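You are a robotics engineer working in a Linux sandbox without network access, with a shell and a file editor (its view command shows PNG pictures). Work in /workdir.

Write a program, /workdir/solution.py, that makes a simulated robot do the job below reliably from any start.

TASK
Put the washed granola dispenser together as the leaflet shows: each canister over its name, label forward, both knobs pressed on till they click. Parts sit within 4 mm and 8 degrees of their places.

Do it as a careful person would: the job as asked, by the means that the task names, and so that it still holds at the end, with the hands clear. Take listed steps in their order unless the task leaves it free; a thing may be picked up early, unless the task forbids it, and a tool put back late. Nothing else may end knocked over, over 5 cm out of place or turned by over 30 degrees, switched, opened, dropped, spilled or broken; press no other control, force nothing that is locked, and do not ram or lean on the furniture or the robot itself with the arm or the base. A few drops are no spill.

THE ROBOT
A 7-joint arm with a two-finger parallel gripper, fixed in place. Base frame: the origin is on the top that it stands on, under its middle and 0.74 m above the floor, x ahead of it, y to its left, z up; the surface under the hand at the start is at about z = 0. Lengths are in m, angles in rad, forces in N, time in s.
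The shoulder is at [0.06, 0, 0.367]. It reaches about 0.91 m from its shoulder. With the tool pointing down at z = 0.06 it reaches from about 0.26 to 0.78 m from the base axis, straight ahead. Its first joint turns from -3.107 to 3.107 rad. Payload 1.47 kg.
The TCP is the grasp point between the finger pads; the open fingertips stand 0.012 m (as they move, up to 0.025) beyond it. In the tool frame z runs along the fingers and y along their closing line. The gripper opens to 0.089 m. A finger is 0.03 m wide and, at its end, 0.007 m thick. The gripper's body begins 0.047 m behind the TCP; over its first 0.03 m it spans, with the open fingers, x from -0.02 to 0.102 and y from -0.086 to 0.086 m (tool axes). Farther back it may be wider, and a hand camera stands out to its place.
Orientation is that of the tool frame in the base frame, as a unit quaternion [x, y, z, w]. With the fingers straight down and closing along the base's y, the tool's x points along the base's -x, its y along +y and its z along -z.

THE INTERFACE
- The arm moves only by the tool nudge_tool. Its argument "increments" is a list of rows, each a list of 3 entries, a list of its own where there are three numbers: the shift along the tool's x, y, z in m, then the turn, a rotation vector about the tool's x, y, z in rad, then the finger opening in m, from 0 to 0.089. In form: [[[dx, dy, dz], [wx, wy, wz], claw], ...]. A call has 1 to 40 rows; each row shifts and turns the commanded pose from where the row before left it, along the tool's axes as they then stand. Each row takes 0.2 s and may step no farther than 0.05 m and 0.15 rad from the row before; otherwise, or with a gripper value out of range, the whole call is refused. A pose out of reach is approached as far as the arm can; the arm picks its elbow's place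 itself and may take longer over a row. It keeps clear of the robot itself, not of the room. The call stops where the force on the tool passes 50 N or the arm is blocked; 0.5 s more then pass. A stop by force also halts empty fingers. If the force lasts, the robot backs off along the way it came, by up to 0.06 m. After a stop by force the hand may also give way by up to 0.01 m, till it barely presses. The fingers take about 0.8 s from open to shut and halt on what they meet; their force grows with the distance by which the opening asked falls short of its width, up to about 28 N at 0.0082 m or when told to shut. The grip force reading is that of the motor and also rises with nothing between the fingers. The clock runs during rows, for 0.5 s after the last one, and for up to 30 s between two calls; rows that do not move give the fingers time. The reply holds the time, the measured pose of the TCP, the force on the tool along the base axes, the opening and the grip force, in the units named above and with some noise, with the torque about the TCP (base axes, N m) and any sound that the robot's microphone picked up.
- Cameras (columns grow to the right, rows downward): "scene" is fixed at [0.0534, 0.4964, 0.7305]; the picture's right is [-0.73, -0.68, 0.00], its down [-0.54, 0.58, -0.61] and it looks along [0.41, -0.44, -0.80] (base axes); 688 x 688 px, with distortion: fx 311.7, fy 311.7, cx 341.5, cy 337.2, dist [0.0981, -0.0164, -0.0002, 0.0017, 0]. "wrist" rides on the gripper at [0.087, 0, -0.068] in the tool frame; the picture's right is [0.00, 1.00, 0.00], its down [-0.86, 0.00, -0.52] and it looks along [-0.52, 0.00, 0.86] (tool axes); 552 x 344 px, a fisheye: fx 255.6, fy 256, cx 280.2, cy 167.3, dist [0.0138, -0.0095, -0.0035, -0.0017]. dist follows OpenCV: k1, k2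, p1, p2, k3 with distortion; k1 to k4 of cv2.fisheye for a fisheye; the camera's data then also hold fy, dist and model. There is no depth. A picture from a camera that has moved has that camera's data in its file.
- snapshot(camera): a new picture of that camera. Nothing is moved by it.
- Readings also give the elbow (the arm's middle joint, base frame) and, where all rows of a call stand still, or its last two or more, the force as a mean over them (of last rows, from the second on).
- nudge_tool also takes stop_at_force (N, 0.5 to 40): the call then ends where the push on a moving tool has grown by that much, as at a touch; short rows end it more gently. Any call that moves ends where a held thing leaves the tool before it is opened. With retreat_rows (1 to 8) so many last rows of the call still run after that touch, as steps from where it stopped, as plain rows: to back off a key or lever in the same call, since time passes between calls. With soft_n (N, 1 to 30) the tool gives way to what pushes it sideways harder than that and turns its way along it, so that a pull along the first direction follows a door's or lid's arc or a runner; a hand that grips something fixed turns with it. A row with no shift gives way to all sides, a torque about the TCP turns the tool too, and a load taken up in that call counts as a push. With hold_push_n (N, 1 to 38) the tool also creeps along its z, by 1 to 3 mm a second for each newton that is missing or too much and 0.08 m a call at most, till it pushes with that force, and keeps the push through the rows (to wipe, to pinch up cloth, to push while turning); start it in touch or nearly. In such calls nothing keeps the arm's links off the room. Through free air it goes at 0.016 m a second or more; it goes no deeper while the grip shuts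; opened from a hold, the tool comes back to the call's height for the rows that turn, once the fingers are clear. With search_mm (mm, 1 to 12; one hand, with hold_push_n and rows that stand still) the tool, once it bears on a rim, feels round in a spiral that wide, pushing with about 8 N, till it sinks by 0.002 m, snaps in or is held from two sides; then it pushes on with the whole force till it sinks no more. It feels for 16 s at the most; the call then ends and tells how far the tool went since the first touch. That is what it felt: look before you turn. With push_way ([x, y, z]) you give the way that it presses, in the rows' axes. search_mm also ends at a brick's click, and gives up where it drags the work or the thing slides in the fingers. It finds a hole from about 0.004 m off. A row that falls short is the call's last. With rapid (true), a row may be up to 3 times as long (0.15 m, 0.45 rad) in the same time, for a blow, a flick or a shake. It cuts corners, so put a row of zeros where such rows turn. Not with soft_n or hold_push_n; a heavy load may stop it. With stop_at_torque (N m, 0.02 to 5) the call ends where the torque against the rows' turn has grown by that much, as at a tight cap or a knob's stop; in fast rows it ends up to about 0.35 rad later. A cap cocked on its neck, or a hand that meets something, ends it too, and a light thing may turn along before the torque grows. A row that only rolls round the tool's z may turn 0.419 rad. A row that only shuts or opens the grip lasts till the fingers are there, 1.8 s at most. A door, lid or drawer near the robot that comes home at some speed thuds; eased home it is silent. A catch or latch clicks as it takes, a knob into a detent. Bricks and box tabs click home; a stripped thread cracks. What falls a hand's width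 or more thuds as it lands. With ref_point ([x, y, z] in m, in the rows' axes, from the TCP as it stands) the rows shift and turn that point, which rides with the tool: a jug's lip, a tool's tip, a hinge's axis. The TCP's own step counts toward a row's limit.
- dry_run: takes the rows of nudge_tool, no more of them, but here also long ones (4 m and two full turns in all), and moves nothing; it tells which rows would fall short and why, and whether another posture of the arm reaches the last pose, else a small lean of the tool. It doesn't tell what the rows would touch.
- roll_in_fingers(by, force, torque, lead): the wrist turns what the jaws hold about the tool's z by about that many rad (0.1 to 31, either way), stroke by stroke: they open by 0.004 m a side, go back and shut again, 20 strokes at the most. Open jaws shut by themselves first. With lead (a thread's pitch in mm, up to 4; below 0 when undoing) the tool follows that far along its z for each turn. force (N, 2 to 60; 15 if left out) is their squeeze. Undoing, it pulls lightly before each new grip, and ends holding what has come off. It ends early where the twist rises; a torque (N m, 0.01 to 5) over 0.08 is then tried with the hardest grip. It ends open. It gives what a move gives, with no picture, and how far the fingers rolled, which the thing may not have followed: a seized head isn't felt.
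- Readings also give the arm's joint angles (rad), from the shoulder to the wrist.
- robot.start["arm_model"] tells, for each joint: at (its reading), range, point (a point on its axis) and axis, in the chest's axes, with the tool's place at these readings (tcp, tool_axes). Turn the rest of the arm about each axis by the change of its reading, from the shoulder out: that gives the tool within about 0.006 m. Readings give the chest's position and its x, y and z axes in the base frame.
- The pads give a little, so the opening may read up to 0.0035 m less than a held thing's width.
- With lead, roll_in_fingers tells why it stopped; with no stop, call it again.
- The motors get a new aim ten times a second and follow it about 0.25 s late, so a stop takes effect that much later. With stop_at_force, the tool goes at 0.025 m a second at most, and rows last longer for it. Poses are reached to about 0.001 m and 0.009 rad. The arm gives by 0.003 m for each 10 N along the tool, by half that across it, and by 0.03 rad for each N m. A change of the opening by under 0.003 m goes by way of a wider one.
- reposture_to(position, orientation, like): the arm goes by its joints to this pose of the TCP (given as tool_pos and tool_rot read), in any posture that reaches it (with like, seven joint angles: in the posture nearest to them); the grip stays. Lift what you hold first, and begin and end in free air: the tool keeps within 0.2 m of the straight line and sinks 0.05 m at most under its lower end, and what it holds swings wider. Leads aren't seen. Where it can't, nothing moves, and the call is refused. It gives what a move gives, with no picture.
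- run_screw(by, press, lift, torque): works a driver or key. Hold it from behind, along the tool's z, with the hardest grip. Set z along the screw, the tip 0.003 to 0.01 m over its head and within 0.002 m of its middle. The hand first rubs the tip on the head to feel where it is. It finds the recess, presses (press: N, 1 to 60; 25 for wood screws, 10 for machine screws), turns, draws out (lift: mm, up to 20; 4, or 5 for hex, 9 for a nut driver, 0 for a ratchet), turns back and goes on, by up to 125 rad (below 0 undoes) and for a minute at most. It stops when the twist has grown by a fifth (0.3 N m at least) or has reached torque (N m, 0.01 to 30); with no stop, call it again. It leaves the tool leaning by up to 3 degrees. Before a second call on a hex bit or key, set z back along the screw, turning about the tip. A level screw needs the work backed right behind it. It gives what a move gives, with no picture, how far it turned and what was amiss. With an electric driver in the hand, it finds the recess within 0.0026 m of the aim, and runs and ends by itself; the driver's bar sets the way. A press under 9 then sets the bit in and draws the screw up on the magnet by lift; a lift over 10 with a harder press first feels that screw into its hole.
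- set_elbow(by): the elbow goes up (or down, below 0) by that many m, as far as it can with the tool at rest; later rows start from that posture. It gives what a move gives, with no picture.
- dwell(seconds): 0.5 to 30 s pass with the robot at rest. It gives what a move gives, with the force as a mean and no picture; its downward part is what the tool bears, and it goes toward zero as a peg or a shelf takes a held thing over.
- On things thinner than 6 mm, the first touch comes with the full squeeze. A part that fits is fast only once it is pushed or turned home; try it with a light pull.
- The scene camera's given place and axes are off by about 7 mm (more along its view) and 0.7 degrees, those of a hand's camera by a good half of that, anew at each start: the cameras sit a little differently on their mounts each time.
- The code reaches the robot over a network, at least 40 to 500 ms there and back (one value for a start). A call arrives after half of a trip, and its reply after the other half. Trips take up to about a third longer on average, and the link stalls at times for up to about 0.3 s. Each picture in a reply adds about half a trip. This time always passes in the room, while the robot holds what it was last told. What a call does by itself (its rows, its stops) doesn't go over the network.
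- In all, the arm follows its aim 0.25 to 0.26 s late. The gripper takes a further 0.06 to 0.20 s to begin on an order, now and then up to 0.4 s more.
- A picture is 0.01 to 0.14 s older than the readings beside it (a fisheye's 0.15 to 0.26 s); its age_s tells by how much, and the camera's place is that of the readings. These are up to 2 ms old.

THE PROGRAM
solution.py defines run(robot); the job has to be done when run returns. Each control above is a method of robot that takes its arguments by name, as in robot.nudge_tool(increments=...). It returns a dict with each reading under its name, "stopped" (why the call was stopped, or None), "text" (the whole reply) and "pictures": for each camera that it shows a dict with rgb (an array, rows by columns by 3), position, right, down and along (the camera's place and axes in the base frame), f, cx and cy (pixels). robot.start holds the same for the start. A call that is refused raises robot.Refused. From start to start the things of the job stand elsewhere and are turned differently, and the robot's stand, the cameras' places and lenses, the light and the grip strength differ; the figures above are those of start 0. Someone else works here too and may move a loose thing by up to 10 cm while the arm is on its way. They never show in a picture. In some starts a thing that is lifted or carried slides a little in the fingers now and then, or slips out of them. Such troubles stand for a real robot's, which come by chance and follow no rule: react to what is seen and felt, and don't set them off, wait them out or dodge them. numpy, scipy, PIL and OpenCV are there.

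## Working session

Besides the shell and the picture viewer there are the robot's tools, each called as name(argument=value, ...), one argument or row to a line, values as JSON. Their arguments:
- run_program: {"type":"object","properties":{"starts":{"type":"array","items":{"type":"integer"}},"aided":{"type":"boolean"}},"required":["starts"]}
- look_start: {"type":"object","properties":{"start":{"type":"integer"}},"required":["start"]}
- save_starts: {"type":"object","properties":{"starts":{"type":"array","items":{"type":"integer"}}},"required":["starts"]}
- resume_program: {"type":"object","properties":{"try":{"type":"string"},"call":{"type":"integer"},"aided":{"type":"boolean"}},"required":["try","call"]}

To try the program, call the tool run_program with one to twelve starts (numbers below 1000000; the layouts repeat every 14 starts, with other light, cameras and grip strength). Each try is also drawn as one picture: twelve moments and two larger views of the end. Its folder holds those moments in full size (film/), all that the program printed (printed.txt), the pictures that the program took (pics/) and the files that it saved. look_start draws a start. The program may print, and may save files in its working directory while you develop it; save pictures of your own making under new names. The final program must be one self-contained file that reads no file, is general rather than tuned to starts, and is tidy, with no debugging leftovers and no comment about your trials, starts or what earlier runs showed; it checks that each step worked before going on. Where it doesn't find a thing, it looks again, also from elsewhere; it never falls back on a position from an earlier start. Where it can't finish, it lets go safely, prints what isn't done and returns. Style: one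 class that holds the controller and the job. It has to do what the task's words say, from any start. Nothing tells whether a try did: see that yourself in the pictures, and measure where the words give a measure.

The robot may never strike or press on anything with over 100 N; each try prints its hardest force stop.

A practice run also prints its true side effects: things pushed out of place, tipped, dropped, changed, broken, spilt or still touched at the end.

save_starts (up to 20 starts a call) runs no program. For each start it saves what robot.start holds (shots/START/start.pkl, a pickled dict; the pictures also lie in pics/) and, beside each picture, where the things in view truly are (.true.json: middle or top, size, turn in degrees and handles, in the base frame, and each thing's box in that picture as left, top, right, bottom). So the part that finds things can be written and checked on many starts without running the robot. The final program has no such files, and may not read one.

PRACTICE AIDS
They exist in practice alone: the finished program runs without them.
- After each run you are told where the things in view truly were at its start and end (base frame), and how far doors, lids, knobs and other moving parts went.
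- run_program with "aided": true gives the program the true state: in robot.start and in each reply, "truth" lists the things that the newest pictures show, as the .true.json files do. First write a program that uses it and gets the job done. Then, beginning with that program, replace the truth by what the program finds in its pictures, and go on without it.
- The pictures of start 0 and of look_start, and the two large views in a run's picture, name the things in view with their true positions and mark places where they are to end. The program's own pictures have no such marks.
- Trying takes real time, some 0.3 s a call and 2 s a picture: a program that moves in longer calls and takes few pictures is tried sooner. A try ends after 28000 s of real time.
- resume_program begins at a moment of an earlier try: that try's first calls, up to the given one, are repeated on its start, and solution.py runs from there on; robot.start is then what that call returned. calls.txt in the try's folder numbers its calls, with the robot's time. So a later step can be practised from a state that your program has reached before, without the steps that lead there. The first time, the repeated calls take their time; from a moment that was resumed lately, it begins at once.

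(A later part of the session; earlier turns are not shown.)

run_program(
  starts=[0],
  aided=true,
)

```text
start 0: the program ran to its end; ended at 789 s after 503 calls; force stops 5, the hardest at 59 N; side effects: none; picture: runs/009_start0/film.png
truly, at the start (base frame, m): black spout middle [0.553, 0.07, 0.019], turned -20.0 degrees; wheel housing middle [0.645, -0.355, 0.025], turned -48.0 degrees; paddle wheel middle [0.687, 0.029, 0.02], turned -159.0 degrees; granola canister middle [0.805, -0.269, 0.068], turned -82.0 degrees; canister lid middle [0.826, -0.099, 0.016], turned -86.0 degrees; black spout middle [0.444, 0.057, 0.019], turned -126.0 degrees; wheel housing middle [0.5, -0.249, 0.025], turned -91.0 degrees; paddle wheel middle [0.342, 0.068, 0.02], turned -157.0 degrees; muesli canister middle [0.319, -0.198, 0.068], turned 172.0 degrees; canister lid middle [0.162, -0.19, 0.016], turned 41.0 degrees; ribbed knob middle [0.766, 0.101, 0.011], turned 111.0 degrees; ribbed knob middle [0.216, 0.111, 0.011], turned -124.0 degrees; dispenser stand middle [0.55, -0.121, 0.08], turned -180.0 degrees
truly, at the end (base frame, m): wheel housing middle [0.349, 0.054, 0.049], turned -152.0 degrees; paddle wheel middle [0.6, 0.08, 0.02], turned -157.0 degrees; granola canister middle [0.767, 0.082, 0.052], turned 13.0 degrees; canister lid middle [0.619, -0.11, 0.153], turned -87.0 degrees; black spout middle [0.479, -0.121, 0.106], turned -180.0 degrees; wheel housing middle [0.474, -0.13, 0.154], turned -13.0 degrees; paddle wheel middle [0.345, 0.064, 0.02], turned -157.0 degrees; muesli canister middle [0.476, -0.126, 0.244], turned 178.0 degrees; canister lid middle [0.479, -0.12, 0.327], turned 95.0 degrees; ribbed knob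 middle [0.619, 0.025, 0.011], turned -143.0 degrees; ribbed knob middle [0.498, 0.0, 0.011], turned 108.0 degrees; dispenser stand middle [0.55, -0.122, 0.08], turned -180.0 degrees
```

```bash
cd /workdir; cut -c1-230 runs/009_start0/log.txt | head -75
```

```text
spout -1 lean 0.0 cost 0.1092
  travel True [ 0.0217  0.0024 -0.021  -0.0042  0.0119  0.0052 -0.0065]
   err [-0.7 -0.1  0. ] 0.0064
   err [ 0.8 -0.2 -0.1] 0.0123
   err [-0.2  0.6 -0.5] 0.0022
   err [-0.7  0.6 -0.5] 0.0073
   gripped t 23.8 F [-0.2, 0.4, 0.9] op 0.0578 27.9 None ['mean force: [0.07, 0.09, 0.11]']
   lifted t 27.1 F [-0.5, 0.0, -0.4] op 0.0578 27.5 None []
  travel True [ 0.0088 -0.0034 -0.009   0.0052  0.002  -0.0034  0.0015]
   hover t 32.9 F [-0.3, -0.2, -0.7] op 0.0578 27.8 None []
   truth spout in stand [-73.  -1. 186.] yaw 180.0 tilt 1 [0.167, 0.206]
   truth spout in stand [-73.  -2. 132.] yaw 180.0 tilt 1 [0.112, 0.151]
   down t 52.5 F [-0.6, -0.4, -0.5] op 0.0578 27.4 None []
   above seat [ 0.2 -0.2 -0.3] F [-0.4 -0.3  0.4]
   released t 55.9 F [-0.2, 0.4, 0.3] op 0.07 0.2 None ['mean force: [0.14, 0.02, -0.24]']
   truth spout in stand [-72.  -1. 106.] yaw 180.0 tilt 0 [0.087, 0.125]
spout 1 lean 8.0 cost 0.1699
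  travel True [-0.0261 -0.      0.026   0.0023 -0.0069 -0.003   0.0022]
   err [-1.5724  0.6432 -0.5774] 0.0056
   err [1.0276 0.8432 0.4226] 0.0031
   err [-0.0724 -0.3568  0.5226] 0.0031
   err [ 0.2276 -0.3568  0.7226] 0.0077
   gripped t 79.2 F [0.2, 0.2, -0.1] op 0.0581 28.0 None ['mean force: [-0.13, -0.23, 0.14]']
   lifted t 82.5 F [0.3, -0.2, 0.3] op 0.0581 27.7 None []
  travel True [ 0.1913  0.0038 -0.195  -0.0021  0.0174  0.0039 -0.0152]
   hover t 87.9 F [-0.6, -0.6, 0.0] op 0.0581 27.5 None []
   truth spout in stand [ 71.  -2. 186.] yaw 360.0 tilt 1 [0.166, 0.205]
   truth spout in stand [ 72.  -2. 132.] yaw 359.0 tilt 0 [0.113, 0.151]
   down t 107.5 F [-0.9, -0.9, 0.6] op 0.0581 27.5 None []
   above seat [ 0.1    -0.5839 -0.8774] F [-1.4 -0.2  0.2]
   released t 110.6 F [-0.5, -0.8, 0.9] op 0.07 0.0 None ['mean force: [-0.02, -0.19, -0.04]']
   truth spout in stand [ 72.  -2. 106.] yaw 360.0 tilt 0 [0.087, 0.125]
housing -1 lean 0.0 cost 0.0938
  travel True [-0.0138  0.0032  0.028  -0.005  -0.03    0.0011  0.0137]
   err [-0.7 -0.6 -0.7] 0.003
   err [0.2 0.4 0.4] 0.0061
   err [-0.2 -0.1  0.1] 0.0084
   err [0.9 0.6 0.2] 0.0053
   gripped t 136.5 F [0.8, -0.7, -0.3] op 0.058 27.1 None ['mean force: [-0.15, -0.05, 0.13]']
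   lifted t 139.8 F [0.6, 0.6, -0.4] op 0.058 27.3 None []
  travel True [ 0.0038 -0.0021 -0.002   0.0023  0.002  -0.0038 -0.0035]
   hover t 147.9 F [0.7, 0.4, -0.4] op 0.058 27.4 None []
   truth housing in stand [-72.  -3. 211.] yaw 0.0 tilt 0 [0.186, 0.236]
   truth housing in stand [-72.  -3. 165.] yaw 0.0 tilt 0 [0.14, 0.19]
   down t 161.8 F [0.2, -1.1, 0.4] op 0.058 28.6 stopped in row 12: the force on the tool changed by as much as was asked; the commanded pose now lies on the row's line, as far along as the tool got ["stopped in row 12: the force 
   above seat [-0.7  0.6  1.1] F [-0.4 -1.6  1. ]
   released t 165.1 F [0.3, -0.2, 0.4] op 0.0701 0.0 None ['mean force: [0.21, -0.49, -0.05]']
   truth housing in stand [-73.  -2. 150.] yaw 0.0 tilt 0 [0.125, 0.175]
housing 1 lean 0.0 cost 1.0988
  travel True [ 0.0408  0.0017 -0.042  -0.0027  0.0229  0.0013 -0.0149]
   err [ 0.   0.7 -0.1] 0.0061
   err [-0.1  0.6  0.1] 0.0023
   err [-1.2 -0.2 -0.3] 0.0023
   err [ 0.5 -0.2  1. ] 0.0023
   gripped t 190.1 F [0.3, -0.1, 0.6] op 0.0582 27.9 None ['mean force: [0.14, 0.14, 0.34]']
   lifted t 193.4 F [0.4, 0.2, -1.4] op 0.0582 27.8 None []
  travel True [-1.124e-01 -3.000e-04  1.150e-01  7.000e-04 -1.000e-04 -1.000e-03
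  2.000e-04]
   hover t 200.1 F [0.5, -0.3, -1.3] op 0.0582 28.0 None []
   truth housing in stand [ 72.  -2. 210.] yaw 180.0 tilt 0 [0.185, 0.235]
   truth housing in stand [ 72.  -2. 164.] yaw 180.0 tilt 0 [0.138, 0.189]
   down t 218.3 F [0.0, -1.0, 0.9] op 0.0582 27.4 stopped in row 11: the force on the tool changed by as much as was asked; the commanded pose now lies on the row's line, as far along as the tool got ["stopped in row 11: the force
   above seat [0.2 0.5 2.2] F [ 0.  -0.5 -0.4]
   released t 221.6 F [0.4, -0.2, 0.6] op 0.0706 0.1 None ['mean force: [-0.02, -0.21, 0.2]']
   truth housing in stand [ 71.  -2. 150.] yaw 180.0 tilt 0 [0.125, 0.175]
wheel -1 lean 0.0 cost 0.0817
  travel True [ 0.0045  0.0039 -0.005  -0.0074  0.005   0.0089 -0.0013]
   err [-0.0837 -0.8642 -0.1906] 0.0023
   err [-0.1837 -0.2642 -0.2906] 0.0121
   err [-0.1837  0.4358 -0.0906] 0.003
   err [-0.2837  0.4358  0.8094] 0.003
   gripped t 248.1 F [0.0, 0.4, 0.3] op 0.0002 15.5 None ['mean force: [0.04, -0.02, -0.17]']
   lifted t 251.3 F [-0.1, 0.6, 0.1] op 0.0002 15.4 None []
  travel True [ 0.0158  0.0021 -0.019  -0.0042  0.005   0.0035 -0.0055]
   hover t 259.4 F [0.9, -1.0, -0.6] op 0.0002 15.7 None []
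```

View /workdir/runs/009_start0/film.png

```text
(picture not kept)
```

```bash
cd /workdir; ls -la . src dev runs
```

```text
.:
total 72
drwxr-xr-x  9 agent agent  4096 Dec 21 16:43 .
drwxr-xr-x 22 root  root   4096 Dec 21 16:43 ..
drwxr-xr-x  2 agent agent  4096 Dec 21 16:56 dev
drwxr-xr-x  2 agent agent  4096 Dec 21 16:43 pics
drwxr-xr-x 10 agent agent  4096 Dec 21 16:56 runs
drwxr-xr-x 16 agent agent  4096 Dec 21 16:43 shots
-rw-r--r--  1 agent agent 31733 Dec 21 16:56 solution.py
drwxr-xr-x  2 agent agent  4096 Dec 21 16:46 src
drwxr-xr-x  3 agent agent  4096 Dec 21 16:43 start0
drwxr-xr-x  2 agent agent  4096 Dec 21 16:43 v

dev:
total 76
drwxr-xr-x 2 agent agent 4096 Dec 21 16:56 .
drwxr-xr-x 9 agent agent 4096 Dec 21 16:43 ..
-rw-r--r-- 1 agent agent 4583 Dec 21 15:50 base.py
-rw-r--r-- 1 agent agent 1008 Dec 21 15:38 cam.py
-rw-r--r-- 1 agent agent  416 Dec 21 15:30 e1.py
-rw-r--r-- 1 agent agent 1166 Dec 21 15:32 e2.py
-rw-r--r-- 1 agent agent 1703 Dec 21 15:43 e3.py
-rw-r--r-- 1 agent agent  367 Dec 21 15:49 e4.py
-rw-r--r-- 1 agent agent 7476 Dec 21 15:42 fit.py
-rw-r--r-- 1 agent agent 4810 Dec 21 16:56 h1.py
-rw-r--r-- 1 agent agent  176 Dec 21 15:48 he4.npy
-rw-r--r-- 1 agent agent 3897 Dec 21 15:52 models.py
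-rw-r--r-- 1 agent agent 1332 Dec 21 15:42 par4.pkl
-rw-r--r-- 1 agent agent  832 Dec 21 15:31 show.py
-rw-r--r-- 1 agent agent 1263 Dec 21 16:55 t.py
-rw-r--r-- 1 agent agent 1232 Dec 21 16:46 truthlib.py

runs:
total 40
drwxr-xr-x 10 agent agent 4096 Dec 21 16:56 .
drwxr-xr-x  9 agent agent 4096 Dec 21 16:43 ..
drwxr-xr-x  3 agent agent 4096 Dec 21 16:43 002_start1
drwxr-xr-x  2 agent agent 4096 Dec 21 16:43 003_start4
drwxr-xr-x  2 agent agent 4096 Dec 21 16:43 004_start4
drwxr-xr-x  2 agent agent 4096 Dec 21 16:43 005_start4
drwxr-xr-x  2 agent agent 4096 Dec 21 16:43 006_start4
drwxr-xr-x  2 agent agent 4096 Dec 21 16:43 007_start12
drwxr-xr-x  2 agent agent 4096 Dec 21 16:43 008_start12
drwxr-xr-x  4 agent agent 4096 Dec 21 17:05 009_start0

src:
total 44
drwxr-xr-x 2 agent agent  4096 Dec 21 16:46 .
drwxr-xr-x 9 agent agent  4096 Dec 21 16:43 ..
-rw-r--r-- 1 agent agent 12640 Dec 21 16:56 a_geometry.py
-rw-r--r-- 1 agent agent   146 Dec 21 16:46 b_vision.py
-rw-r--r-- 1 agent agent 12905 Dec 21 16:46 c_job.py
```

```bash
cd /workdir; cat src/a_geometry.py src/b_vision.py src/c_job.py
```

```text
"""Assembles the granola dispenser: spouts, housings, wheels, knobs, canisters, lids."""
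from itertools import product
from types import SimpleNamespace

import cv2
import numpy as np
from scipy.ndimage import gaussian_filter1d
from scipy.spatial.transform import Rotation

MM = 0.001
X, Y, Z = np.eye(3)


# ---------------------------------------------------------------- poses (4 x 4 matrices)

def pose(position=(0, 0, 0), turn=(0, 0, 0)):
    """A pose from a position and a rotation vector."""
    matrix = np.eye(4)
    matrix[:3, :3] = Rotation.from_rotvec(np.array(turn, float)).as_matrix()
    matrix[:3, 3] = position
    return matrix


def pose_from_axes(position, x, y, z):
    matrix = np.eye(4)
    matrix[:3] = np.column_stack([x, y, z, position])
    return matrix


def shifted(matrix, shift):
    """The pose (or poses) moved along the base axes."""
    moved = np.array(matrix)
    moved[..., :3, 3] += shift
    return moved


def inverse(matrix):
    return np.linalg.inv(matrix)


def transform(matrix, points):
    return np.asarray(points) @ matrix[:3, :3].T + matrix[:3, 3]


def turn_of(matrix):
    return Rotation.from_matrix(matrix[..., :3, :3]).as_rotvec()


def yaw_of(matrix):
    return np.arctan2(matrix[1, 0], matrix[0, 0])


def gap_between(first, second):
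    """Distance and angle between two poses."""
    change = inverse(first) @ second
    return np.linalg.norm(change[:3, 3]), np.linalg.norm(turn_of(change))


def unit(vectors):
    vectors = np.asarray(vectors, float)
    return vectors / (np.linalg.norm(vectors, axis=-1, keepdims=True) + 1e-12)


def wrapped(angles):
    return (angles + np.pi) % (2 * np.pi) - np.pi


def spins(count):
    return [pose(turn=Z * 2 * np.pi * k / count) for k in range(count)]


def boxes(*limits):
    """Boxes given as (x0, x1, y0, y1, z0, z1) in mm, as low and high corners in m."""
    spans = np.sort(np.array(limits, float).reshape(-1, 3, 2), axis=2)
    return spans.transpose(0, 2, 1) * MM


def box_points(solids, spacing):
    """Points on the faces of boxes."""
    points = []
    for low, high in solids:
        ticks = [np.linspace(a, b, int(np.ceil((b - a) / spacing)) + 1) for a, b in zip(low, high)]
        grid = np.array(list(product(*ticks)))
        points.append(grid[(np.isclose(grid, low) | np.isclose(grid, high)).any(axis=1)])
    return np.concatenate(points)


def distance_to_boxes(points, place, solids):
    """Signed distance from points to the nearest of some boxes that stand at a pose."""
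    local = (points - place[:3, 3]) @ place[:3, :3]
    nearest = np.full(points.shape[:-1], np.inf)
    for low, high in solids:
        out = np.maximum(low - local, local - high)
        distance = np.linalg.norm(np.maximum(out, 0), axis=-1) + np.minimum(out.max(axis=-1), 0)
        nearest = np.minimum(nearest, distance)
    return nearest


# ---------------------------------------------------------------- the robot's shape

FULL_OPENING = 0.089
PEDESTAL = boxes((-141, 141, -132, 216, 62, 101), (-115, 115, -75, 155, 0, 62), (-160, -60, 120, 220, 0, 1200))
BASE_COLUMN_RADIUS = 0.07


def fingertip_reach(opening):
    """How far the fingertips stand beyond the TCP."""
    return np.interp(opening, [0.02, 0.036, 0.058, 0.07, 0.089], [0.025, 0.0245, 0.0216, 0.0188, 0.0123])


def finger_boxes(opening):
    half, tip = opening / 2 / MM, fingertip_reach(opening) / MM
    return boxes(*[limits for s in (-1, 1) for limits in (
        (-15, 15, s * half, s * (half + 7), tip - 10, tip),
        (-15, 15, s * half, s * (half + 11.5), tip - 45, tip - 10))])


def palm_boxes(opening):
    """The gripper behind its fingers: linkages, body, the box on its back and the camera."""
    half, tip = opening / 2 / MM, fingertip_reach(opening) / MM
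    knuckle = np.interp(half, [0, 12, 29, 45], [52, 63, 75, 86])
    return boxes(*[limits for s in (-1, 1) for limits in (
        (-14, 14, s * max(half - 8, 0), s * (half + 24), tip - 62, tip - 45),
        (-9, 9, s * 20, s * knuckle, -85, tip - 60))],
        (-25, 25, -51, 51, -90, -46), (-35, 35, -48, 48, -150, -90), (-58, -30, -18, 18, -120, -78),
        (72, 106, -15, 15, -100, -62), (35, 75, -8, 8, -128, -90))


# ---------------------------------------------------------------- the parts
# A part's origin is the middle of its foot as it lies on the table, its front is -y.
# A wheel's origin is the middle of its vanes, and its long shaft end points to the front.

CUP_X, CUP_Y, CUP_RIM = 0.072, -0.0018, 0.135
SHAFT_TIP = -0.0493
WHEEL_AXIS_HEIGHT = 0.0197
STEPS = ("spout", "housing", "wheel", "knob", "canister", "lid")

HULLS = {
    "stand": boxes((-145, 145, -74, 74, 0, 14), (-106, -38, -36, 32, 86, 135), (38, 106, -36, 32, 86, 135),
                   (-88, -56, 29, 45, 120, 160), (56, 88, 29, 45, 120, 160),
                   (-100, 100, 32, 53, 104, 123), (-18, 18, 35, 67, 0, 123)),
    "leaflet": boxes((-210, 210, 0, 190, 0, 70), (-210, 210, 18, 150, 70, 140),
                     (-210, 210, 36, 120, 140, 205), (-210, 210, 54, 100, 205, 268)),
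    "spout": boxes((-29, 29, -29, 29, 20, 38), (-21, 21, -21, 21, 0, 20)),
    "housing": boxes((-29, 29, -29, 29, 0, 50)),
    "wheel": boxes((-22, 22, -24, 24, -19.5, 19.5), (-4, 4, -50, 30, -4, 4)),
    "knob": boxes((-17, 17, -17, 17, 0, 21)),
    "canister": boxes((-52, 52, -52, 52, 30, 135), (-36, 36, -36, 36, 0, 30)),
    "lid": boxes((-52, 52, -52, 52, 0, 12), (-11, 11, -11, 11, 12, 31)),
}
SYMMETRY = {"stand": 1, "leaflet": 1, "spout": 4, "housing": 2, "wheel": 1, "knob": 24, "canister": 1, "lid": 4}

# Where each part ends, from the middle of its cup.
SEATS = {
    "spout": pose((0, 0, 0.0857)),
    "housing": pose((0, 0, 0.124)),
    "wheel": pose((0, 0, 0.149)),
    "knob": pose((0, -0.035, 0.149), X * np.pi / 2),
    "canister": pose((0, 0, 0.163)),
    "lid": pose((0, 0, 0.291)),
}
# How far from its seat a part waits for the last look, and how much wider the fingers open to let it go.
HOVER = {"spout": 0.06, "housing": 0.06, "wheel": 0.075, "knob": 0.06, "canister": 0.05, "lid": 0.05}
RELEASE = {"spout": 0.012, "housing": 0.012, "wheel": 0.004, "knob": 0.014, "canister": 0.02, "lid": 0.016}


def pinch(heading, lean, flipped, lowest, top, width, slack, centre=(0, 0), cost=0.0):
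    """A grasp, in the part's frame, whose pads reach from the height `top` down to `lowest`.

    The fingers close level, square to `heading`, and lean toward it. The middle of the
    patch that the pads cover lies over `centre`. `slack` is how much wider they open."""
    ahead = np.array([np.cos(heading), np.sin(heading), 0])
    z = ahead * np.sin(lean) - Z * np.cos(lean)
    y = np.cross(Z, ahead) * (-1 if flipped else 1)
    x = np.cross(y, z)
    pad = np.array([a * x - b * z for a in np.linspace(-0.015, 0.015, 31) for b in np.linspace(0, 0.04, 41)])
    lift = lowest - pad[:, 2].min()
    patch = pad[pad[:, 2] + lift <= top].mean(axis=0)
    tip = np.array([centre[0], centre[1], lift]) - ahead * (patch @ ahead)
    return SimpleNamespace(tool=pose_from_axes(tip - z * fingertip_reach(width), x, y, z), width=width,
                           slack=slack, lean=abs(lean), cost=cost)


def grasps_of(kind):
    """The ways to hold a part, up to its symmetry."""
    quarter = np.pi / 2
    leans = np.radians([0, 8, 16, 24, 32, 40, 48, 55])
    found = []
    for lean, flipped in product(leans, (False, True)):
        if kind == "spout":
            found.append(pinch(0, lean, flipped, 0.031, 0.038, 0.058, 0.022, cost=2 * lean ** 2))
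        elif kind == "housing":
            found.append(pinch(quarter, lean, flipped, 0.029, 0.05, 0.058, 0.022, cost=lean ** 2))
            for along in (0,) if lean == 0 else (-0.016, 0.016):
                found.append(pinch(0, lean, flipped, 0.0385, 0.05, 0.058, 0.022, (along, 0), 1 + lean ** 2))
        elif kind == "wheel":
            for heading in (quarter, -quarter):
                found.append(pinch(heading, lean, flipped, 0.009, 0.019, 0.0235, 0.018, cost=2 * lean ** 2))
        elif kind == "knob":
            found.append(pinch(0, lean, flipped, 0.004, 0.019, 0.035, 0.022, cost=(lean - 0.5) ** 2))
        elif kind == "canister":
            for k, sign in product(range(4), (-1, 1)):
                wall = 0.051 * np.array([np.cos(k * quarter), np.sin(k * quarter)])
                found.append(pinch((k + sign) * quarter, lean, flipped, 0.105, 0.135, 0.003, 0.03, wall,
                                   2 * lean ** 2))
        else:
            for heading in np.radians([0, 15, 30, 45, 60, 75]):
                found.append(pinch(heading, lean, flipped, 0.0145, 0.029, 0.022, 0.024, cost=2 * lean ** 2))
    return found


# ---------------------------------------------------------------- the arm's kinematics

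def arm_from(start):
    model = start["arm_model"]
    chest = pose_from_axes(start["chest position"], *start["chest axes"])
    return SimpleNamespace(
        at=np.array(model["at"]), limits=np.array(model["range"]), points=transform(chest, model["point"]),
        axes=unit(np.array(model["axis"]) @ chest[:3, :3].T),
        tool=chest @ pose_from_axes(model["tcp"], *model["tool_axes"]))


def forward(arm, joints):
    """Tool poses, joint points and joint axes for rows of joint angles."""
    joints = np.atleast_2d(joints)
    chain = np.tile(np.eye(4), (len(joints), 1, 1))
    points, axes = [], []
    for k, (point, axis) in enumerate(zip(arm.points, arm.axes)):
        points.append(chain[:, :3, :3] @ point + chain[:, :3, 3])
        axes.append(chain[:, :3, :3] @ axis)
        cross = np.cross(np.eye(3), axis)
        angle = (joints[:, k] - arm.at[k])[:, None, None]
        link = np.tile(np.eye(4), (len(joints), 1, 1))
        link[:, :3, :3] += np.sin(angle) * cross + (1 - np.cos(angle)) * (cross @ cross)
        link[:, :3, 3] = point - link[:, :3, :3] @ point
        chain = chain @ link
    return chain @ arm.tool, np.stack(points, 1), np.stack(axes, 1)


def solve_joints(arm, targets, seeds=None, rounds=30):
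    """Joint angles for tool poses, with the elbow on top, and whether each pose is reached."""
    if seeds is None:
        wrist = targets[:, :3, 3] - 0.25 * targets[:, :3, 2] - arm.points[0]
        seeds = np.tile([0, 0.2, 0, 1.7, 0, 1.2, 0], (len(targets), 1))
        seeds[:, 0] = np.arctan2(wrist[:, 1], wrist[:, 0])
        rest = inverse(forward(arm, seeds)[0]) @ targets
        seeds[:, 6] = np.arctan2(rest[:, 1, 0] - rest[:, 0, 1], rest[:, 0, 0] + rest[:, 1, 1])
    joints = np.array(seeds, float)
    for _ in range(rounds):
        tools, points, axes = forward(arm, joints)
        error = np.hstack([targets[:, :3, 3] - tools[:, :3, 3], 0.3 * turn_of(targets @ inverse(tools))])
        jacobian = np.concatenate([np.cross(axes, tools[:, None, :3, 3] - points), 0.3 * axes], axis=2)
        jacobian[:, 2] = 0
        normal = jacobian.transpose(0, 2, 1) @ jacobian + 1e-4 * np.eye(6)
        step = (jacobian @ np.linalg.solve(normal, error[..., None]))[..., 0]
        joints += step * np.minimum(1, 0.3 / (np.abs(step).max(axis=1, keepdims=True) + 1e-9))
        joints[:, 3] = np.maximum(joints[:, 3], 0.45)
    joints[:, 6] = wrapped(joints[:, 6])
    room = np.minimum(joints - arm.limits[:, 0], arm.limits[:, 1] - joints).min(axis=1)
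    return joints, (np.linalg.norm(error, axis=1) < 0.001) & (room > 0.12)


def posture_cost(arm, joints):
    """High near joint limits, with the arm stretched or with the wrist straight."""
    room = np.minimum(joints - arm.limits[:, 0], arm.limits[:, 1] - joints)
    return (4 * (np.maximum(0.5 - room, 0) ** 2).sum(axis=1) + 4 * np.maximum(0.9 - joints[:, 3], 0) ** 2
            + 3 * np.maximum(0.5 - np.abs(joints[:, 5]), 0) ** 2 + 0.1 * joints[:, 4] ** 2)


def arm_spheres(arm, joints):
    """Centres and radii of spheres that cover the arm from the elbow to the flange."""
    tools, points, axes = forward(arm, joints)
    elbow, wrist = points[:, 3], points[:, 5]
    hinge, forearm, bend = axes[:, 3], axes[:, 4], axes[:, 5]
    spheres = [(elbow + side * hinge, 0.062) for side in (-0.09, -0.02, 0.04)]
    spheres += [(wrist - back * forearm + side * hinge, radius)
                for back, side, radius in ((0.3, -0.075, 0.065), (0.25, -0.045, 0.06), (0.2, -0.015, 0.055))]
    spheres += [(wrist - back * forearm + side * bend, radius) for back, side, radius in (
        (0.15, 0, 0.05), (0.1, -0.008, 0.048), (0.05, -0.018, 0.048), (0, -0.022, 0.048), (0, 0.032, 0.05))]
    spheres += [(tools[:, :3, 3] - back * tools[:, :3, 2], 0.047) for back in (0.265, 0.22, 0.17)]
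    centres, radii = zip(*spheres)
    return np.stack(centres, 1), np.array(radii)


def camera_pose(picture):
    return pose_from_axes(picture["position"], unit(picture["right"]), unit(picture["down"]), unit(picture["along"]))


# ---------------------------------------------------------------- the controller and the job

class Assembler:
    """Finds the stand and the parts, and fits the parts in the leaflet's order."""

    def __init__(self, robot):
        self.robot = robot
        self.reading = robot.start
        self.arm = arm_from(robot.start)
        self.opening = FULL_OPENING
        self.grasps = {kind: grasps_of(kind) for kind in STEPS}
        self.things = []
        self.stand = None
        self.wall = None
        self.held = None
        self.fitted = {}
        self.mount = inverse(self.tool) @ camera_pose(robot.start["pictures"]["wrist"])
        self.mount_error = np.eye(4)

    # ---- moving

    @property
    def tool(self):
        return pose(self.reading["tool_pos"], Rotation.from_quat(self.reading["tool_rot"]).as_rotvec())

    @property
    def joints(self):
        return np.array(self.reading["joint angles"])

    def send(self, rows, **options):
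        """Runs rows; False if the robot stopped them."""
        for first in range(0, len(rows), 40):
            self.reading = self.robot.nudge_tool(increments=rows[first:first + 40], **options)
            if self.reading["stopped"]:
                return False
        return True

    def move(self, target, step=0.025, touch=None):
        """Goes straight to a pose; with `touch` (N) it ends at a contact. False if stopped."""
        start = self.tool
        shift, turn = target[:3, 3] - start[:3, 3], turn_of(inverse(start) @ target)
        count = int(max(np.linalg.norm(shift) / step, np.linalg.norm(turn) / 0.1)) + 1
        rows = []
        for k in range(count):
            axes = (start @ pose(turn=turn * k / count))[:3, :3]
            rows.append([(shift @ axes / count).tolist(), (turn / count).tolist(), self.opening])
        return self.send(rows, **({"stop_at_force": touch} if touch else {}))

    def settle(self, target, within=0.0004):
        """Takes out what is left of the error after a move through free air."""
        for _ in range(5):
            distance, angle = gap_between(self.tool, target)
            if distance < within and angle < 0.007:
                return True
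            if not self.move(target):
                return False
        return gap_between(self.tool, target)[0] < 0.003

    def rest(self, seconds=0.5):
        """Waits, and gives the mean force on the tool."""
        self.reading = self.robot.dwell(seconds=seconds)
        return np.array(self.reading["force"])

    def grip(self, opening):
        self.opening = float(np.clip(opening, 0, FULL_OPENING))
        self.send([[[0, 0, 0], [0, 0, 0], self.opening]] * 3)

    def clearance(self, joints, tools, opening, load=None, spare_fingers=(), spare_load=(), absent=()):
        """For each posture, the room beyond the least allowed around the arm, the hand and a load.

        `load` is (kind, pose in the tool's frame). The fingers or the load may touch the things
        in `spare_fingers` or `spare_load`; the things in `absent` are not there."""
        def placed(points):
            return points @ tools[:, :3, :3].transpose(0, 2, 1) + tools[:, None, :3, 3]

        centres, radii = arm_spheres(self.arm, joints)
        bodies = [(centres, radii + 0.008, ()),
                  (placed(box_points(palm_boxes(opening), 0.025)), 0.007, ()),
                  (placed(box_points(finger_boxes(opening), 0.015)), 0.001, spare_fingers)]
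        if load:
            points = transform(load[1], box_points(HULLS[load[0]], 0.02))
            bodies.append((placed(points), 0.003, spare_load))
        room = np.full(len(tools), 0.05)
        for points, margin, spared in bodies:
            distance = np.minimum(points[..., 2], distance_to_boxes(points, np.eye(4), PEDESTAL))
            column = np.hypot(*np.moveaxis(points[..., :2] - self.arm.points[0, :2], -1, 0)) - BASE_COLUMN_RADIUS
            distance = np.minimum(distance, np.maximum(column, np.abs(points[..., 2] - 0.26) - 0.18))
            if self.wall is not None:
                distance = np.minimum(distance, (self.wall[:3, 3] - points) @ self.wall[:3, 1])
            for thing in self.things:
                if thing is self.held or any(thing is other for other in (*spared, *absent)):
                    continue
                hull = HULLS[thing.kind]
                reach = np.linalg.norm(np.abs(hull).max(axis=(0, 1))) + np.max(margin) + 0.05
                near = np.linalg.norm(points - thing.pose[:3, 3], axis=-1) < reach
                if near.any():
                    distance[near] = np.minimum(distance[near], distance_to_boxes(points[near], thing.pose, hull))
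            room = np.minimum(room, (distance - margin).min(axis=1))
        return room

    def route_to(self, goal):
        """Postures that lead to the posture `goal` with the most room, straight or over the top."""
        def raised(joints, shoulder, elbow):
            high = joints.copy()
            high[[1, 2, 3]] = shoulder, 0, elbow
            high[0] += joints[2]
            if abs(joints[4]) < 0.7:
                high[5] = np.clip(joints[5] + joints[1] + joints[3] - shoulder - elbow, -1.3, 2.7)
            else:
                high[5] = np.pi - shoulder - elbow
            return high

        def vias(joints):
            tool = forward(self.arm, joints)[0][0]
            ups = np.array([shifted(tool, Z * height) for height in (0.1, 0.2)])
            lifted, reached = solve_joints(self.arm, ups, np.tile(joints, (2, 1)))
            lifted = [q for q in lifted[reached] if np.abs(q - joints).max() < 1.5]
            return [[]] + [[q] for q in lifted + [raised(joints, 0.0, 1.75), raised(joints, 0.0, 1.35)]]

        def room_along(first, second):
            key = (tuple(first), tuple(second))
            if key not in known:
                share = np.linspace(0, 1, int(np.abs(second - first).max() / 0.05) + 3)
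                path = first + share[:, None] * (second - first)
                tools = forward(self.arm, path)[0]
                room = self.clearance(path, tools, max(self.opening, self.reading["opening"]), load)
                from_ends = np.linalg.norm(tools[:, None, :3, 3] - ends[:, :3, 3], axis=2)
                wanted = np.minimum((np.minimum(end_room, 0.03) - 0.005 + 0.2 * from_ends).min(axis=1), 0.03)
                known[key] = (room - wanted).min()
            return known[key]

        start, known = self.joints, {}
        load = (self.held.kind, self.held.in_hand) if self.held else None
        ends = forward(self.arm, [start, goal])[0]
        end_room = self.clearance(np.array([start, goal]), ends, max(self.opening, self.reading["opening"]), load)
        routes = [[start, *out, *back, goal] for out in vias(start) for back in vias(goal)]
        routes.sort(key=lambda route: np.abs(np.diff(route, axis=0))[:, :4].sum() + 0.3 * len(route))
        best, best_room = None, -0.012
        for route in routes:
            room = min(room_along(a, b) for a, b in zip(route, route[1:]))
            if room >= 0:
                return route
            if room > best_room:
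                best, best_room = route, room
        return best

    def travel(self, target, joints):
        """Goes by the joints, clear of all that is known, to a pose in a given posture."""
        route = self.route_to(joints)
        if route is None:
            return False
        for first, second in zip(route, route[1:]):
            for count in range(1, 9):
                shares = np.linspace(0, 1, 2 * count + 1)[:, None]
                places = forward(self.arm, first + shares * (second - first))[0][:, :3, 3]
                if np.linalg.norm(places[1::2] - (places[:-1:2] + places[2::2]) / 2, axis=1).max() < 0.035:
                    break
            for k in range(1, count + 1):
                posture = first + (second - first) * k / count
                last = k == count and second is route[-1]
                tool = target if last else forward(self.arm, posture)[0][0]
                try:
                    self.reading = self.robot.reposture_to(
                        position=tool[:3, 3].tolist(), like=posture.tolist(),
                        orientation=Rotation.from_matrix(tool[:3, :3]).as_quat().tolist())
                except self.robot.Refused:
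                    self.move(tool)
                if self.reading["stopped"]:
                    return False
        distance, angle = gap_between(self.tool, target)
        return distance < 0.01 and angle < 0.05

    # ---- planning

    def rate_paths(self, paths, opening, load, **spared):
        """Costs of short tool paths (candidates x points x 4 x 4) and the postures at their ends.

        Each begins at the work and leads away from it; the load counts from its second point on."""
        joints, good = solve_joints(self.arm, paths[:, 0])
        cost, room = np.zeros(len(paths)), np.full(len(paths), np.inf)
        for k in range(paths.shape[1]):
            if k:
                onward, reached = solve_joints(self.arm, paths[:, k], joints, rounds=10)
                good &= reached & (np.abs(onward - joints).max(axis=1) < 0.7)
                joints = onward
            cost = np.maximum(cost, posture_cost(self.arm, joints))
            if not good.any():
                break
            room[good] = np.minimum(room[good], self.clearance(joints[good], paths[good, k], opening,
                                                               load if k else None, **spared))
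            good &= room > 0
        return np.where(good, cost, np.inf), room, joints

    def plan_pick(self, thing, grasp):
        """The best way to take a part by a grasp: cost, the part's pose, the way out, its posture."""
        options, paths = [], []
        for spin in spins(SYMMETRY[thing.kind]):
            tool = thing.pose @ spin @ grasp.tool
            for way in (Z, -tool[:3, 2])[:2 if grasp.lean else 1]:
                options.append(thing.pose @ spin)
                paths.append([tool] + [shifted(tool, Z * 0.012 + way * d) for d in (0, 0.03, 0.06, 0.09)])
        paths = np.array(paths)
        cost, room, joints = self.rate_paths(paths, grasp.width + grasp.slack, (thing.kind, inverse(grasp.tool)),
                                             spare_fingers=[thing], spare_load=[thing])
        cost += 1.5 * np.clip(1 - room / 0.012, 0, 1) ** 2
        best = cost.argmin()
        return SimpleNamespace(cost=cost[best], part=options[best], path=paths[best], joints=joints[best])

    def plan_fit(self, thing, side, in_hand, width):
        """The best way to bring a held part to its seat: cost, the symmetry used, the hover pose."""
        seat, way = self.seat(thing.kind, side), self.way_out(thing.kind)
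        turns = spins(SYMMETRY[thing.kind])
        tools = np.array([seat @ spin @ inverse(in_hand) for spin in turns])
        first = self.release_height(thing.kind, tools[0], width) + 0.002
        paths = np.stack([shifted(tools, way * (first + d)) for d in (0, 0.03, HOVER[thing.kind])], axis=1)
        stack = [self.stand] + [part for (_, at), part in self.fitted.items() if at == side]
        inside = [self.fitted["housing", side]] if thing.kind == "wheel" else []
        cost, _, joints = self.rate_paths(paths, width + RELEASE[thing.kind], (thing.kind, in_hand),
                                          spare_fingers=inside, spare_load=stack, absent=[thing])
        if thing.kind == "knob":
            cost += 2 * np.abs(tools[:, 2, 1]) + 2 * (1 + tools[:, 2, 2])
        best = cost.argmin()
        return SimpleNamespace(cost=cost[best], spin=turns[best], hover=paths[best, -1], joints=joints[best])

    def plan(self, thing, side):
        """The grasp that serves best for both taking and fitting a part, with its pick."""
        best, least = None, np.inf
        for grasp in sorted(self.grasps[thing.kind], key=lambda grasp: grasp.cost):
            if grasp.cost >= least:
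                break
            pick = self.plan_pick(thing, grasp)
            if grasp.cost + pick.cost < least:
                cost = grasp.cost + pick.cost + self.plan_fit(thing, side, inverse(grasp.tool), grasp.width).cost
                if cost < least:
                    best, least = SimpleNamespace(grasp=grasp, pick=pick, cost=cost), cost
        return best

    def seat(self, kind, side):
        """Where a part is to end."""
        return self.stand.pose @ pose((side * CUP_X, CUP_Y, 0)) @ SEATS[kind]

    def way_out(self, kind):
        return -self.stand.pose[:3, 1] if kind == "knob" else Z

    @staticmethod
    def release_height(kind, tool, width):
        """How far over its seat a part is let go: the fingers on a spout end at the cup's rim."""
        if kind != "spout":
            return 0.0
        return max(CUP_RIM + 0.001 - transform(tool, box_points(finger_boxes(width), 0.05))[:, 2].min(), 0.0)
```

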